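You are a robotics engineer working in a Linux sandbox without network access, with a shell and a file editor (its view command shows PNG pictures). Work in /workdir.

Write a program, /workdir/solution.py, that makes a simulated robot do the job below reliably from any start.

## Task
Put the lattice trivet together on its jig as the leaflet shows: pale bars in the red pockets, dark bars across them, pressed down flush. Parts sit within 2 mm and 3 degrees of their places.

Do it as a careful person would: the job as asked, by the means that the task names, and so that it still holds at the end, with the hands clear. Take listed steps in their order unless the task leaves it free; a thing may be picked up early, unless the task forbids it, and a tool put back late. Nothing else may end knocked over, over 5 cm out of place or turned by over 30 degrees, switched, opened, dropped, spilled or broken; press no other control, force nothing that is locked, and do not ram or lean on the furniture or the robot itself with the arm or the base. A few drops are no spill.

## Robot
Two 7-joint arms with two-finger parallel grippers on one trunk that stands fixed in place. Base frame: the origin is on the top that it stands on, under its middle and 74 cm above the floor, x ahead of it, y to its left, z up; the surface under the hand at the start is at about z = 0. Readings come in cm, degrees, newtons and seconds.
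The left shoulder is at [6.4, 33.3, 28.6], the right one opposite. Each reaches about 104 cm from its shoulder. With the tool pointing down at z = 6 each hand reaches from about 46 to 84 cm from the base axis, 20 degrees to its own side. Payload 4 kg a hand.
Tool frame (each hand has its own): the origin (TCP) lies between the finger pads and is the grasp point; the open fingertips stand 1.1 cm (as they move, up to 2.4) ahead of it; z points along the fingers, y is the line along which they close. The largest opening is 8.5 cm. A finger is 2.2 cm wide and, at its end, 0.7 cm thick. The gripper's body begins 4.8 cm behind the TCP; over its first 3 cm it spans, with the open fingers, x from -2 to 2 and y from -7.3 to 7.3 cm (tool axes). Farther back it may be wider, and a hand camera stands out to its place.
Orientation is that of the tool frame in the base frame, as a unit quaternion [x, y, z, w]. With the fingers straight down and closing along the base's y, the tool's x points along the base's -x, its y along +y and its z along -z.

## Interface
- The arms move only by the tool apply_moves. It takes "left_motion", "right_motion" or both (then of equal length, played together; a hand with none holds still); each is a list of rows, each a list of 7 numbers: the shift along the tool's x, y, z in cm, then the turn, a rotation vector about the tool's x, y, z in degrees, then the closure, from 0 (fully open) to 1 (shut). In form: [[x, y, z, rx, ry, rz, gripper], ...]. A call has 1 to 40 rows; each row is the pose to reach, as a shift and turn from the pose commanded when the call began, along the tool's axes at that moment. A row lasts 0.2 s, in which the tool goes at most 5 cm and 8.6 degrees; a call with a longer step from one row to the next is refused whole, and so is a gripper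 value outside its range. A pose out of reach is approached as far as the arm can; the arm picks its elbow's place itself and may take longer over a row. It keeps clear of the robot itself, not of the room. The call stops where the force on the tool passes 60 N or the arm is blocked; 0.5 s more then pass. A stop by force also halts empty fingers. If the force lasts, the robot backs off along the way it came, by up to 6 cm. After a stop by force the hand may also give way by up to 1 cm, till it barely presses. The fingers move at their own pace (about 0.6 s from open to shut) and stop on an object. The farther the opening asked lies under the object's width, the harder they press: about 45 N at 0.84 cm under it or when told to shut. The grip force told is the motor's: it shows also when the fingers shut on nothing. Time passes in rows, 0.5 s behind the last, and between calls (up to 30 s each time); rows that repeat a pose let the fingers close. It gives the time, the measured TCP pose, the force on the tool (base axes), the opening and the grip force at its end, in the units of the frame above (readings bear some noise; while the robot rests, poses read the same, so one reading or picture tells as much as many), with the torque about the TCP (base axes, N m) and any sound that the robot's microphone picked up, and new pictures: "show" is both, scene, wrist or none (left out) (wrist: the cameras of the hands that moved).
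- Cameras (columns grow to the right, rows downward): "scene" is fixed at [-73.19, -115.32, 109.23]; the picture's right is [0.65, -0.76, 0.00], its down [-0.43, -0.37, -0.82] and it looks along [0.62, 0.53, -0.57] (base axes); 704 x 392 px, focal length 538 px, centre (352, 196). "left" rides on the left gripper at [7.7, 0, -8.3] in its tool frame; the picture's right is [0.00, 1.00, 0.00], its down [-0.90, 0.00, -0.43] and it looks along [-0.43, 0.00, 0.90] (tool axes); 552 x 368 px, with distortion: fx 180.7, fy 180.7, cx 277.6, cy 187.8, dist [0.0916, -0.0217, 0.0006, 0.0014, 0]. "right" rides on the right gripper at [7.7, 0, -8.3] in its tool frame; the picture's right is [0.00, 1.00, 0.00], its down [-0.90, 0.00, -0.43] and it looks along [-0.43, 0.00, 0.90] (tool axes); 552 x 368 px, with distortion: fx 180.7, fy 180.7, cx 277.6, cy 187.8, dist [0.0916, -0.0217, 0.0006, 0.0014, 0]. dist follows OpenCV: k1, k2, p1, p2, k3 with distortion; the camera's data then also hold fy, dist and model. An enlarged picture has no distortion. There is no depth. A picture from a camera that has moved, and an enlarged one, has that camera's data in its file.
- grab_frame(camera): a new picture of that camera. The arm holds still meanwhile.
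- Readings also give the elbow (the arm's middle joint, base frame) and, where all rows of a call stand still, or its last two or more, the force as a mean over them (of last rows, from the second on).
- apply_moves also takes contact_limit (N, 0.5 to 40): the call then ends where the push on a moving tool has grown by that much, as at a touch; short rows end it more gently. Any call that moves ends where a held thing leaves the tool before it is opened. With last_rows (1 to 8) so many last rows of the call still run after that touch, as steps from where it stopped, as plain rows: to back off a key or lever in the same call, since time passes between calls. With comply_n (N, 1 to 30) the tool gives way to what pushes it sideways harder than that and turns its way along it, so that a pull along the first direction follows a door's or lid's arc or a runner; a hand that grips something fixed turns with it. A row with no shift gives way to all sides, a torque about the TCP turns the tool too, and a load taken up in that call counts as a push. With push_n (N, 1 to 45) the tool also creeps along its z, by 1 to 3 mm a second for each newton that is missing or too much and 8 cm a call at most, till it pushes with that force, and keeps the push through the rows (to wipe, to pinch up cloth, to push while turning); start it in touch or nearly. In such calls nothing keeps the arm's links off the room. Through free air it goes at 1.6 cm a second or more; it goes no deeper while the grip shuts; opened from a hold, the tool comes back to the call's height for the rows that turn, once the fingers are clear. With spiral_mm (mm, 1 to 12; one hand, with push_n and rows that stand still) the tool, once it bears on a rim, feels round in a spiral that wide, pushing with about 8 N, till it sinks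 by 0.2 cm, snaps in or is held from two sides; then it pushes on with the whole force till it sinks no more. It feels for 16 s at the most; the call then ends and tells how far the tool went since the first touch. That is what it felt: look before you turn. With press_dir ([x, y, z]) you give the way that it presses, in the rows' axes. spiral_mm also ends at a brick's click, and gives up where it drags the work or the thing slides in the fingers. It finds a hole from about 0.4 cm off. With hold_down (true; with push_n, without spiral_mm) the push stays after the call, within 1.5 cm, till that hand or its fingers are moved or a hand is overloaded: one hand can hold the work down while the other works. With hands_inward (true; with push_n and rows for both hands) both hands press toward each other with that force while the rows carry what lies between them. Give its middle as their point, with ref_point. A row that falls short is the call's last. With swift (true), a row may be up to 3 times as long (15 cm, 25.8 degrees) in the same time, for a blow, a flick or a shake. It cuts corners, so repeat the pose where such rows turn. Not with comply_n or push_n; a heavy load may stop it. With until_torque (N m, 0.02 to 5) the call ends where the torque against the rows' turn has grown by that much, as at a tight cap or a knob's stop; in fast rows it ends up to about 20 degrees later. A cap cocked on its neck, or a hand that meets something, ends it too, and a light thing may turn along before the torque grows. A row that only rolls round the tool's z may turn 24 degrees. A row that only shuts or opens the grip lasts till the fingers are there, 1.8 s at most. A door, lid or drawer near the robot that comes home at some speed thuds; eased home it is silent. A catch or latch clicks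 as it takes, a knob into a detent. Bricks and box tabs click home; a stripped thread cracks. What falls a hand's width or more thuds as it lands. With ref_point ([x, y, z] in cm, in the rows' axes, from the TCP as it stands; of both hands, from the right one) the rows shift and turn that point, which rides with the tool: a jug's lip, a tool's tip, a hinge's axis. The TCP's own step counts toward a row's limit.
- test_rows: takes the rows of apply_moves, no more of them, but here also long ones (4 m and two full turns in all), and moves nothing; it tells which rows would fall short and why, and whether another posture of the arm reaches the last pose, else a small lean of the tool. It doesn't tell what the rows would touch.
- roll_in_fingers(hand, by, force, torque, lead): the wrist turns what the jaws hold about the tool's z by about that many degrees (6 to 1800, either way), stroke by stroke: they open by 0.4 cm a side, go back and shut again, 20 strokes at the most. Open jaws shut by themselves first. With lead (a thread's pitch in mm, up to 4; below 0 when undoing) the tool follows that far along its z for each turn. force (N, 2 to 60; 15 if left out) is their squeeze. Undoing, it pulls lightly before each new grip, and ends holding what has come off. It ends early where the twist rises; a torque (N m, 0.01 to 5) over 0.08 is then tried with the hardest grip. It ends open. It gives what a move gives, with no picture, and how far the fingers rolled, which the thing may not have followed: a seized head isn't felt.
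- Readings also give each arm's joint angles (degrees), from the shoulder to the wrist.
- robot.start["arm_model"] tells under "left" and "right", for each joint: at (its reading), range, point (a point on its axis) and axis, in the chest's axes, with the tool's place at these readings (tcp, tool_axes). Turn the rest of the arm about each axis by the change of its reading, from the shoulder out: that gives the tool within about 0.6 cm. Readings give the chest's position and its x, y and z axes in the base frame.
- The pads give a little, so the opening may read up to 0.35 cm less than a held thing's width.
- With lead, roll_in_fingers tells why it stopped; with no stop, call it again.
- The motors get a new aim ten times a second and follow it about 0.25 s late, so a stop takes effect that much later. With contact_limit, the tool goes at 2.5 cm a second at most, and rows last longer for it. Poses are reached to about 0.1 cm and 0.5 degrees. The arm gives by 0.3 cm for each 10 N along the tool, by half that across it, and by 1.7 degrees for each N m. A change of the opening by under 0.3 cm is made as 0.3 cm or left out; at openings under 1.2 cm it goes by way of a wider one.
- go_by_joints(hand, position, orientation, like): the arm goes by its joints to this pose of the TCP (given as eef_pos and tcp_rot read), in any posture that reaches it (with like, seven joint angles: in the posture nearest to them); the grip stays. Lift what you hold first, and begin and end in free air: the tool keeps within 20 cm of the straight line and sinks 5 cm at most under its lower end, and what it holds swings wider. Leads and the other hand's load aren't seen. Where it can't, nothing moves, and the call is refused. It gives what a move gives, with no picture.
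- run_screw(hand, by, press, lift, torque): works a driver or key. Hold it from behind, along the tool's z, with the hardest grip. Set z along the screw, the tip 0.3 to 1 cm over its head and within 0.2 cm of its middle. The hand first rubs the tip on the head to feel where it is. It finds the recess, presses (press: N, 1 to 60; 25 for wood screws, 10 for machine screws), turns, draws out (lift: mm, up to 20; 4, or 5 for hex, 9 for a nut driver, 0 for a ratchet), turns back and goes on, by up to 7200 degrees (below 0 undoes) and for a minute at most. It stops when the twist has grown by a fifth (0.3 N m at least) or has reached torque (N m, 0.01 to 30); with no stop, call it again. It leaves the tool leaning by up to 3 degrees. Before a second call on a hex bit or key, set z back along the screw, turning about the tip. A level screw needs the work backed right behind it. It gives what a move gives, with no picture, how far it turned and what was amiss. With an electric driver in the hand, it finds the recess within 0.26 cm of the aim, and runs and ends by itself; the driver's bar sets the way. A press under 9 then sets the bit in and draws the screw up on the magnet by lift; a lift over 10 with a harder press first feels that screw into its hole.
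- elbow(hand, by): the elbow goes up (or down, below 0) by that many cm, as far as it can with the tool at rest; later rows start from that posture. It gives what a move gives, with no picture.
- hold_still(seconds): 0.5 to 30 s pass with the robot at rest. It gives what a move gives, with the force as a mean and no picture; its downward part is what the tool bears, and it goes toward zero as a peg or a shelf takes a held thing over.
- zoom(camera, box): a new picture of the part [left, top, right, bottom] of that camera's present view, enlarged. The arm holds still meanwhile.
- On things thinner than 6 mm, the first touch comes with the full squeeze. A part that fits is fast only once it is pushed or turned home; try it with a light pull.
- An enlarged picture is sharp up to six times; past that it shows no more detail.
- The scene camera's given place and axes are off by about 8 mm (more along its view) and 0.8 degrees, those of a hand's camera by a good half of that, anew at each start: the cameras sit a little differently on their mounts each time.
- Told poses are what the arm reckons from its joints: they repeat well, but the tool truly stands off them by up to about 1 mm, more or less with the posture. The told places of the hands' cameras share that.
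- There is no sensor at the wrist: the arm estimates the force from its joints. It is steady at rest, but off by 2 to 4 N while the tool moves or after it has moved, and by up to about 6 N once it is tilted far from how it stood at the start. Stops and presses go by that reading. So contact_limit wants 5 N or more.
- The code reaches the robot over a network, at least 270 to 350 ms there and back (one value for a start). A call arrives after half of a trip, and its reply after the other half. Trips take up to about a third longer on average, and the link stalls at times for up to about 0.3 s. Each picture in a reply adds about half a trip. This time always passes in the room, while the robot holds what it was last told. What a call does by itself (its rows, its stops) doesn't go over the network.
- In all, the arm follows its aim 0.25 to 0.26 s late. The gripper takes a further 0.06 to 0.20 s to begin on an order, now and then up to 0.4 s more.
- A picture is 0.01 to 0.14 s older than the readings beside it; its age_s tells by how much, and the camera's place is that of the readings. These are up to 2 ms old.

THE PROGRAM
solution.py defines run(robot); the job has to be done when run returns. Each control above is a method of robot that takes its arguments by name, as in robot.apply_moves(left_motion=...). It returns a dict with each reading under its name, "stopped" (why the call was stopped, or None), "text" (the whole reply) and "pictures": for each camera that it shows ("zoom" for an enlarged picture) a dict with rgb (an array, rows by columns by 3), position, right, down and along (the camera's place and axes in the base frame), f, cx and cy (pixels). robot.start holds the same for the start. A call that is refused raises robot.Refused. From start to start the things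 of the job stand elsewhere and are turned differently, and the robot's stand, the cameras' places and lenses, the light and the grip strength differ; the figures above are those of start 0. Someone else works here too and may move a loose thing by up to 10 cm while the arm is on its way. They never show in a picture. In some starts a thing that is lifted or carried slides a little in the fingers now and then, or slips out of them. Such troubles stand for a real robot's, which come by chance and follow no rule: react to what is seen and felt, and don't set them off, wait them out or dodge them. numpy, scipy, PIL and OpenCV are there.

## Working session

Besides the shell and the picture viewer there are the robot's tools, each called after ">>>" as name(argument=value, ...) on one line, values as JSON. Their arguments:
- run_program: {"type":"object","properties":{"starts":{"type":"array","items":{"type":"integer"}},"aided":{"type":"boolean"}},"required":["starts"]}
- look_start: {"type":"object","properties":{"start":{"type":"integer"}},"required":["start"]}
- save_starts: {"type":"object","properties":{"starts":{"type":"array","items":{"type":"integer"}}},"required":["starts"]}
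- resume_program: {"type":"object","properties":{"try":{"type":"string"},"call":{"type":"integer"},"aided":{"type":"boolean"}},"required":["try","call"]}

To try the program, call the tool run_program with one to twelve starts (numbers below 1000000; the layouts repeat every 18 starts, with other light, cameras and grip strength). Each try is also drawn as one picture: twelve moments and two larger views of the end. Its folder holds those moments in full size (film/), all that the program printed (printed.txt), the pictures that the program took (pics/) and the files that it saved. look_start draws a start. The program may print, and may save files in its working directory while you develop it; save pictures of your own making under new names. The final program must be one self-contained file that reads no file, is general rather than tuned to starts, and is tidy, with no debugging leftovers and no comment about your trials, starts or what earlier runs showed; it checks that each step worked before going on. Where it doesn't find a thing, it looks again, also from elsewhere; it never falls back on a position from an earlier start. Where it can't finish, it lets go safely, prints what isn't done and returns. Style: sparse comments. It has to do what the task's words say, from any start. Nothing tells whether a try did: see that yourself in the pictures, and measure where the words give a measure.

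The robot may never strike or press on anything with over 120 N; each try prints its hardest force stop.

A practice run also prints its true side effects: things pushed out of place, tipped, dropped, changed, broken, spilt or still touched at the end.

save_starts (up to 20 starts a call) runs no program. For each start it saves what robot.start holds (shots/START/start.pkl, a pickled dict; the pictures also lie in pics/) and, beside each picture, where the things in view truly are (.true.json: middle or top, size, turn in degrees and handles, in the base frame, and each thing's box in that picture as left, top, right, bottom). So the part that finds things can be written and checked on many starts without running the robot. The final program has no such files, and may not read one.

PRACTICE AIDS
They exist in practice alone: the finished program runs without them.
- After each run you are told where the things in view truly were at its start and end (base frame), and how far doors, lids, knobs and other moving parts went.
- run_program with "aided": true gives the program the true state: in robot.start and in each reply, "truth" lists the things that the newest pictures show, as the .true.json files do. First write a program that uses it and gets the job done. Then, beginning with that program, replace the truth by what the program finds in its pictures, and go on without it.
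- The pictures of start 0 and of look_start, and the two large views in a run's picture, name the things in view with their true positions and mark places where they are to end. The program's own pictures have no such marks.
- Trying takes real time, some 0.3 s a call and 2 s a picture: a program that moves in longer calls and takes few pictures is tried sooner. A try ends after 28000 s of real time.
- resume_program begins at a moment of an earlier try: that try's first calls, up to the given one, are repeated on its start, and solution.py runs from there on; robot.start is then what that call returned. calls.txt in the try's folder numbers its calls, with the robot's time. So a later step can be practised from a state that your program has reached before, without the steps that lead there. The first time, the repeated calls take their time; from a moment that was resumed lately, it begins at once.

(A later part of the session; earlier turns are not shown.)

>>> run_program(starts=[117,118,119,120,121,122,123,124,125])

```text
start 117: the program ran to its end; ended at 442 s after 219 calls; force stops 0; side effects: none; picture: runs/026_start117/film.png
truly, at the start (base frame, cm): short maple bar middle [13.2, 13.7, 2.3], turned -70.0 degrees; long maple bar middle [7.4, 4.4, 2.3], turned 127.0 degrees; long maple bar middle [19.9, 17.4, 2.3], turned 139.0 degrees; short maple bar middle [24.7, 23.2, 2.3], turned 123.0 degrees; short walnut bar middle [49.3, -19.6, 2.3], turned 45.0 degrees; long walnut bar middle [45.6, -15.9, 2.3], turned 45.0 degrees; long walnut bar middle [56.6, -26.9, 2.3], turned 45.0 degrees; short walnut bar middle [53.0, -23.3, 2.3], turned 45.0 degrees; trivet leaflet middle [52.4, 25.1, 13.3], turned -41.0 degrees; trivet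 jig middle [35.4, -2.8, 2.5], turned -45.0 degrees; trivet board middle [36.8, -1.4, 1.1], turned -45.0 degrees
truly, at the end (base frame, cm): short maple bar middle [30.9, -7.3, 3.9], turned -45.0 degrees; long maple bar middle [36.8, -1.4, 3.9], turned 135.0 degrees; long maple bar middle [33.8, -4.4, 3.9], turned 135.0 degrees; short maple bar middle [39.8, 1.6, 3.9], turned 135.0 degrees; short walnut bar middle [30.9, 1.6, 3.9], turned 45.0 degrees; long walnut bar middle [33.8, -1.4, 3.9], turned 45.0 degrees; long walnut bar middle [36.8, -4.4, 3.9], turned 45.0 degrees; short walnut bar middle [39.8, -7.3, 3.9], turned 45.0 degrees; trivet jig middle [35.3, -2.8, 2.5], turned -45.0 degrees; trivet board middle [36.8, -1.4, 1.1], turned -45.0 degrees; folded orange t-shirt middle [26.3, 51.8, 3.1], turned 136.0 degrees; trivet leaflet middle [52.4, 25.1, 13.3], turned -41.0 degrees; folded orange t-shirt middle [25.1, 51.6, 1.0], turned 134.0 degrees; toy mallet middle [44.1, 58.3, 1.7], turned 135.0 degrees
The trivet is put together.

start 118: the program ran to its end; ended at 485 s after 252 calls; force stops 0; side effects: none; picture: runs/026_start118/film.png
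truly, at the start (base frame, cm): short maple bar middle [22.7, 2.0, 2.3], turned -90.0 degrees; long maple bar middle [9.8, 5.2, 0.7], turned -87.0 degrees; long maple bar middle [33.1, 2.0, 2.3], turned -90.0 degrees; short maple bar middle [39.1, 3.3, 2.3], turned -101.0 degrees; short walnut bar middle [26.0, -43.7, 2.3], turned 0.0 degrees; long walnut bar middle [26.0, -38.5, 2.3], turned 0.0 degrees; long walnut bar middle [26.0, -54.1, 2.3], turned 0.0 degrees; short walnut bar middle [26.0, -48.9, 2.3], turned 0.0 degrees; trivet leaflet middle [61.0, -21.5, 13.3], turned -85.0 degrees; trivet jig middle [28.0, -22.0, 2.5], turned -90.0 degrees; trivet board middle [30.0, -22.0, 1.1], turned -90.0 degrees; folded orange t-shirt middle [60.2, 23.0, 3.1], turned 91.0 degrees; orange t-shirt middle [65.0, -64.8, 4.3], its own corners (two of the hem, then the upper outer ends) [[54.4, -62.6, 0.8], [76.5, -59.8, 1.7], [71.0, -65.3, 0.7], [61.6, -65.2, 0.7]], the middle of its top edge [74.5, -67.6, 0.8], 17% lying open
truly, at the end (base frame, cm): short maple bar middle [21.6, -21.9, 3.9], turned -90.0 degrees; long maple bar middle [30.0, -22.0, 3.9], turned -90.0 degrees; long maple bar middle [25.8, -21.9, 3.9], turned -90.0 degrees; short maple bar middle [34.2, -22.0, 3.9], turned -90.0 degrees; short walnut bar middle [28.0, -15.7, 3.9], turned 0.0 degrees; long walnut bar middle [27.9, -19.9, 3.9], turned 0.0 degrees; long walnut bar middle [27.9, -24.1, 3.9], turned 0.0 degrees; short walnut bar middle [27.9, -28.3, 3.9], turned 0.0 degrees; trivet jig middle [28.0, -22.0, 2.5], turned -90.0 degrees; trivet board middle [30.0, -22.0, 1.1], turned -90.0 degrees; trivet leaflet middle [61.0, -21.5, 13.3], turned -85.0 degrees
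Setback: the short pale bar slipped from the fingers
The trivet is put together.

start 119: the program ran to its end; ended at 511 s after 253 calls; force stops 0; side effects: none; picture: runs/026_start119/film.png
truly, at the start (base frame, cm): short maple bar middle [10.7, 15.1, 2.3], turned -45.0 degrees; long maple bar middle [11.0, 6.7, 2.3], turned -45.0 degrees; long maple bar middle [21.6, 22.3, 2.3], turned 166.0 degrees; short maple bar middle [18.3, 14.1, 2.3], turned -45.0 degrees; short walnut bar middle [49.3, -19.6, 2.3], turned 45.0 degrees; long walnut bar middle [45.6, -15.9, 2.3], turned 45.0 degrees; long walnut bar middle [56.6, -26.9, 2.3], turned 45.0 degrees; short walnut bar middle [53.0, -23.3, 2.3], turned 45.0 degrees; trivet leaflet middle [61.8, 22.3, 13.3], turned -37.0 degrees; trivet jig middle [35.4, -2.8, 2.5], turned -45.0 degrees; trivet board middle [36.8, -1.4, 1.1], turned -45.0 degrees
truly, at the end (base frame, cm): short maple bar middle [39.7, 1.7, 3.9], turned -45.0 degrees; long maple bar middle [33.8, -4.3, 3.9], turned -45.0 degrees; long maple bar middle [36.8, -1.3, 3.9], turned 135.0 degrees; short maple bar middle [30.8, -7.3, 3.9], turned -45.0 degrees; short walnut bar middle [30.8, 1.6, 3.9], turned 45.0 degrees; long walnut bar middle [33.8, -1.3, 3.9], turned 45.0 degrees; long walnut bar middle [36.8, -4.3, 3.9], turned 45.0 degrees; short walnut bar middle [39.7, -7.3, 3.9], turned 45.0 degrees; trivet jig middle [35.3, -2.8, 2.5], turned -45.0 degrees; trivet board middle [36.8, -1.4, 1.1], turned -45.0 degrees; folded orange t-shirt middle [26.3, 51.8, 3.1], turned 136.0 degrees; folded orange t-shirt middle [25.1, 51.6, 1.0], turned 134.0 degrees; toy mallet middle [44.0, 58.3, 1.7], turned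 135.0 degrees; trivet leaflet middle [61.8, 22.3, 13.3], turned -37.0 degrees
Setback: the long dark bar slipped from the fingers
The trivet is put together.

start 120: the program ran to its end; ended at 518 s after 267 calls; force stops 0; side effects: none; picture: runs/026_start120/film.png
truly, at the start (base frame, cm): short maple bar middle [21.5, 26.7, 2.3], turned -23.0 degrees; long maple bar middle [18.0, -8.9, 0.9], turned -44.0 degrees; long maple bar middle [19.4, 7.1, 2.3], turned 25.0 degrees; short maple bar middle [11.4, 13.8, 2.3], turned 73.0 degrees; short walnut bar middle [49.3, -19.6, 2.3], turned 45.0 degrees; long walnut bar middle [45.6, -15.9, 2.3], turned 45.0 degrees; long walnut bar middle [56.6, -26.9, 2.3], turned 45.0 degrees; short walnut bar middle [53.0, -23.3, 2.3], turned 45.0 degrees; trivet leaflet middle [61.8, 18.0, 13.3], turned -50.0 degrees; trivet board middle [36.8, -1.4, 1.1], turned -45.0 degrees; trivet jig middle [35.4, -2.8, 2.5], turned -45.0 degrees; folded orange t-shirt middle [26.3, 51.8, 3.1], turned 136.0 degrees
truly, at the end (base frame, cm): short maple bar middle [39.8, 1.6, 3.9], turned -45.0 degrees; long maple bar middle [36.8, -1.4, 3.9], turned -45.0 degrees; long maple bar middle [33.8, -4.3, 3.9], turned 135.0 degrees; short maple bar middle [30.8, -7.3, 3.9], turned 135.0 degrees; short walnut bar middle [30.9, 1.6, 3.9], turned 45.0 degrees; long walnut bar middle [33.8, -1.3, 3.9], turned 45.0 degrees; long walnut bar middle [36.8, -4.3, 3.9], turned 45.0 degrees; short walnut bar middle [39.8, -7.3, 3.9], turned 45.0 degrees; trivet jig middle [35.3, -2.8, 2.5], turned -45.0 degrees; trivet board middle [36.8, -1.4, 1.1], turned -45.0 degrees; trivet leaflet middle [61.8, 18.0, 13.3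], turned -50.0 degrees; folded orange t-shirt middle [26.3, 51.8, 3.1], turned 136.0 degrees; folded orange t-shirt middle [25.1, 51.6, 1.0], turned 134.0 degrees; toy mallet middle [44.0, 58.3, 1.7], turned 135.0 degrees
Setback: the long dark bar is no longer where it was
The trivet is put together.

start 121: the program ran to its end; ended at 453 s after 235 calls; force stops 0; side effects: none; picture: runs/026_start121/film.png
truly, at the start (base frame, cm): short maple bar middle [14.6, 10.4, 2.3], turned -45.0 degrees; long maple bar middle [7.3, 8.6, 2.3], turned 152.0 degrees; long maple bar middle [26.4, 25.7, 2.3], turned 36.0 degrees; short maple bar middle [18.3, 14.1, 2.3], turned -45.0 degrees; short walnut bar middle [49.3, -19.6, 2.3], turned 45.0 degrees; long walnut bar middle [45.6, -15.9, 2.3], turned 45.0 degrees; long walnut bar middle [56.6, -26.9, 2.3], turned 45.0 degrees; short walnut bar middle [53.0, -23.3, 2.3], turned 45.0 degrees; trivet leaflet middle [63.3, 18.7, 13.3], turned -55.0 degrees; trivet jig middle [35.4, -2.8, 2.5], turned -45.0 degrees; trivet board middle [36.8, -1.4, 1.1], turned -45.0 degrees
truly, at the end (base frame, cm): short maple bar middle [39.8, 1.6, 3.9], turned -45.0 degrees; long maple bar middle [36.8, -1.4, 3.9], turned 135.0 degrees; long maple bar middle [33.9, -4.4, 3.9], turned -45.0 degrees; short maple bar middle [30.9, -7.3, 3.9], turned -45.0 degrees; short walnut bar middle [30.9, 1.6, 3.9], turned 45.0 degrees; long walnut bar middle [33.8, -1.4, 3.9], turned 45.0 degrees; long walnut bar middle [36.8, -4.4, 3.9], turned 45.0 degrees; short walnut bar middle [39.8, -7.3, 3.9], turned 45.0 degrees; trivet jig middle [35.3, -2.8, 2.5], turned -45.0 degrees; trivet board middle [36.8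, -1.4, 1.1], turned -45.0 degrees; folded orange t-shirt middle [26.3, 51.8, 3.1], turned 136.0 degrees; trivet leaflet middle [63.3, 18.7, 13.3], turned -55.0 degrees; folded orange t-shirt middle [25.1, 51.6, 1.0], turned 134.0 degrees; toy mallet middle [44.0, 58.3, 1.7], turned 135.0 degrees
Setback: the short pale bar is no longer where it was
The trivet is put together.

start 122: the program ran to its end; ended at 430 s after 215 calls; force stops 0; side effects: none; picture: runs/026_start122/film.png
truly, at the start (base frame, cm): short maple bar middle [11.1, 13.9, 2.3], turned -45.0 degrees; long maple bar middle [3.5, 12.9, 2.3], turned 150.0 degrees; long maple bar middle [25.2, 28.7, 2.3], turned 40.0 degrees; short maple bar middle [14.8, 17.6, 2.3], turned -45.0 degrees; short walnut bar middle [45.8, -16.0, 2.3], turned 45.0 degrees; long walnut bar middle [42.1, -12.4, 2.3], turned 45.0 degrees; long walnut bar middle [53.1, -23.4, 2.3], turned 45.0 degrees; short walnut bar middle [49.4, -19.7, 2.3], turned 45.0 degrees; trivet leaflet middle [56.0, 24.9, 13.3], turned -45.0 degrees; trivet board middle [33.2, 2.1, 1.1], turned -45.0 degrees; trivet jig middle [31.8, 0.7, 2.5], turned -45.0 degrees
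truly, at the end (base frame, cm): short maple bar middle [36.2, 5.2, 3.9], turned -45.0 degrees; long maple bar middle [33.3, 2.2, 3.9], turned 135.0 degrees; long maple bar middle [30.3, -0.8, 3.9], turned -45.0 degrees; short maple bar middle [27.4, -3.8, 3.9], turned -45.0 degrees; short walnut bar middle [27.3, 5.1, 3.9], turned 45.0 degrees; long walnut bar middle [30.3, 2.2, 3.9], turned 45.0 degrees; long walnut bar middle [33.3, -0.8, 3.9], turned 45.0 degrees; short walnut bar middle [36.3, -3.8, 3.9], turned 45.0 degrees; trivet jig middle [31.8, 0.7, 2.5], turned -45.0 degrees; trivet board middle [33.2, 2.1, 1.1], turned -45.0 degrees; folded orange t-shirt middle [22.8, 55.3, 3.1], turned 136.0 degrees; trivet leaflet middle [56.0, 24.9, 13.3], turned -45.0 degrees; toy mallet middle [40.5, 61.9, 1.7], turned 135.0 degrees; folded orange t-shirt middle [21.6, 55.1, 1.0], turned 134.0 degrees
The trivet is put together.

start 123: the program ran to its end; ended at 411 s after 215 calls; force stops 0; side effects: none; picture: runs/026_start123/film.png
truly, at the start (base frame, cm): short maple bar middle [14.6, 10.4, 2.3], turned -45.0 degrees; long maple bar middle [2.4, 10.3, 2.3], turned 142.0 degrees; long maple bar middle [22.1, 19.1, 2.3], turned 141.0 degrees; short maple bar middle [18.3, 14.1, 2.3], turned -45.0 degrees; short walnut bar middle [49.3, -19.6, 2.3], turned 45.0 degrees; long walnut bar middle [45.6, -15.9, 2.3], turned 45.0 degrees; long walnut bar middle [56.6, -26.9, 2.3], turned 45.0 degrees; short walnut bar middle [53.0, -23.3, 2.3], turned 45.0 degrees; trivet jig middle [35.4, -2.8, 2.5], turned -45.0 degrees; trivet board middle [36.8, -1.4, 1.1], turned -45.0 degrees; trivet leaflet middle [53.3, 26.4, 13.3],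 turned -46.0 degrees
truly, at the end (base frame, cm): short maple bar middle [39.8, 1.6, 3.9], turned -45.0 degrees; long maple bar middle [36.8, -1.4, 3.9], turned 135.0 degrees; long maple bar middle [33.9, -4.3, 3.9], turned 135.0 degrees; short maple bar middle [30.9, -7.3, 3.9], turned -45.0 degrees; short walnut bar middle [30.9, 1.6, 3.9], turned 45.0 degrees; long walnut bar middle [33.9, -1.4, 3.9], turned 45.0 degrees; long walnut bar middle [36.8, -4.3, 3.9], turned 45.0 degrees; short walnut bar middle [39.8, -7.3, 3.9], turned 45.0 degrees; trivet jig middle [35.4, -2.8, 2.5], turned -45.0 degrees; trivet board middle [36.8, -1.4, 1.1], turned -45.0 degrees; folded orange t-shirt middle [26.3, 51.8, 3.1], turned 136.0 degrees; folded orange t-shirt middle [25.1, 51.6, 1.0], turned 134.0 degrees; toy mallet middle [44.0, 58.3, 1.7], turned 135.0 degrees; trivet leaflet middle [53.3, 26.4, 13.3], turned -46.0 degrees
The trivet is put together.

start 124: the program ran to its end; ended at 444 s after 227 calls; force stops 0; side effects: none; picture: runs/026_start124/film.png
truly, at the start (base frame, cm): short maple bar middle [27.7, 2.0, 2.3], turned -90.0 degrees; long maple bar middle [14.9, 7.1, 0.7], turned -99.0 degrees; long maple bar middle [38.1, 2.0, 2.3], turned -90.0 degrees; short maple bar middle [32.9, 2.0, 2.3], turned -90.0 degrees; short walnut bar middle [31.0, -43.7, 2.3], turned 0.0 degrees; long walnut bar middle [31.0, -38.5, 2.3], turned 0.0 degrees; long walnut bar middle [31.0, -54.1, 2.3], turned 0.0 degrees; short walnut bar middle [31.0, -48.9, 2.3], turned 0.0 degrees; orange t-shirt middle [70.0, -64.8, 4.3], its own corners (two of the hem, then the upper outer ends) [[59.4, -62.6, 0.8], [81.5, -59.7, 1.7],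 [76.0, -65.2, 0.7], [66.7, -65.2, 0.7]], the middle of its top edge [79.6, -67.6, 0.8], 17% lying open; plywood crate middle [70.0, -64.0, 2.8], turned 180.0 degrees; trivet jig middle [33.0, -22.0, 2.5], turned -90.0 degrees; trivet board middle [35.0, -22.0, 1.1], turned -90.0 degrees; trivet leaflet middle [65.4, -27.9, 13.3], turned -94.0 degrees
truly, at the end (base frame, cm): short maple bar middle [39.2, -21.9, 3.9], turned -90.0 degrees; long maple bar middle [35.0, -21.9, 3.9], turned -90.0 degrees; long maple bar middle [30.8, -21.9, 3.9], turned -90.0 degrees; short maple bar middle [26.6, -21.9, 3.9], turned -90.0 degrees; short walnut bar middle [32.9, -15.6, 3.9], turned 0.0 degrees; long walnut bar middle [32.9, -19.8, 3.9], turned 0.0 degrees; long walnut bar middle [32.9, -24.0, 3.9], turned 0.0 degrees; short walnut bar middle [32.9, -28.2, 3.9], turned 0.0 degrees; trivet jig middle [33.0, -22.0, 2.5], turned -90.0 degrees; trivet board middle [35.0, -22.0, 1.1], turned -90.0 degrees; trivet leaflet middle [65.4, -27.9, 13.3], turned -94.0 degrees; packing cloth middle [64.9, 63.1, 14.1], its own corners [[78.5, 47.5, 14.1], [78.7, 77.5, 14.1], [52.3, 78.3, 14.1], [52.1, 48.3, 14.1]], 100% lying open
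The trivet is put together.

start 125: the program ran to its end; ended at 469 s after 235 calls; force stops 0; side effects: none; picture: runs/026_start125/film.png
truly, at the start (base frame, cm): short maple bar middle [14.6, 10.4, 2.3], turned -45.0 degrees; long maple bar middle [11.0, 6.7, 2.3], turned -45.0 degrees; long maple bar middle [20.2, 24.0, 2.3], turned 166.0 degrees; short maple bar middle [18.3, 14.1, 2.3], turned -45.0 degrees; short walnut bar middle [49.3, -19.6, 2.3], turned 45.0 degrees; long walnut bar middle [45.6, -15.9, 2.3], turned 45.0 degrees; long walnut bar middle [56.6, -26.9, 2.3], turned 45.0 degrees; short walnut bar middle [53.0, -23.3, 2.3], turned 45.0 degrees; trivet leaflet middle [63.4, 20.8, 13.3], turned -59.0 degrees; trivet jig middle [35.4, -2.8, 2.5], turned -45.0 degrees; trivet board middle [36.8, -1.4, 1.1], turned -45.0 degrees
truly, at the end (base frame, cm): short maple bar middle [39.8, 1.6, 3.9], turned -45.0 degrees; long maple bar middle [33.9, -4.3, 3.9], turned -45.0 degrees; long maple bar middle [36.8, -1.4, 3.9], turned 135.0 degrees; short maple bar middle [30.9, -7.3, 3.9], turned -45.0 degrees; short walnut bar middle [30.9, 1.6, 3.9], turned 45.0 degrees; long walnut bar middle [33.9, -1.4, 3.9], turned 45.0 degrees; long walnut bar middle [36.8, -4.4, 3.9], turned 45.0 degrees; short walnut bar middle [39.8, -7.3, 3.9], turned 45.0 degrees; trivet jig middle [35.4, -2.8, 2.5], turned -45.0 degrees; trivet board middle [36.8, -1.4, 1.1], turned -45.0 degrees; trivet leaflet middle [63.4, 20.8, 13.3], turned -59.0 degrees; folded orange t-shirt middle [26.3, 51.8, 3.1], turned 136.0 degrees; folded orange t-shirt middle [25.1, 51.6, 1.0], turned 134.0 degrees; toy mallet middle [44.0, 58.3, 1.7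], turned 135.0 degrees
Setback: the long pale bar is no longer where it was
The trivet is put together.
```

View /workdir/runs/025_start115/film.png

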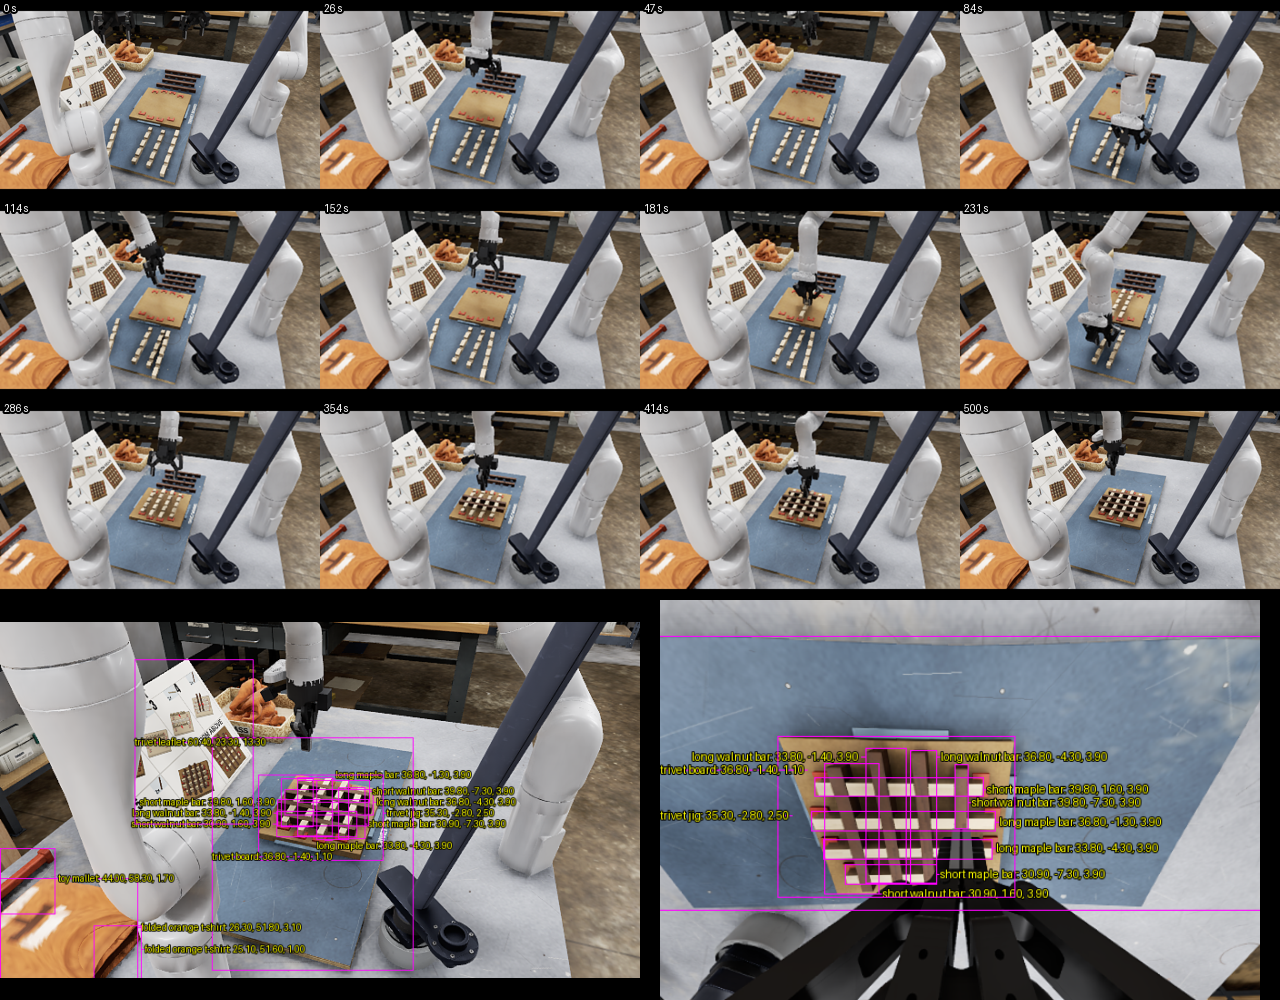

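```bash
cd /workdir; ls runs/025_start115 runs/025_start115/film; md5sum solution.py
```

```text
runs/025_start115:
calls.txt
film
film.png
pics
printed.txt
solution.py

runs/025_start115/film:
00_0s.png
01_26s.png
02_47s.png
03_84s.png
04_114s.png
05_152s.png
06_181s.png
07_231s.png
08_286s.png
09_354s.png
10_414s.png
11_500s.png
db72416ae4eb0e07ba03cc4686808e4f  solution.py
```

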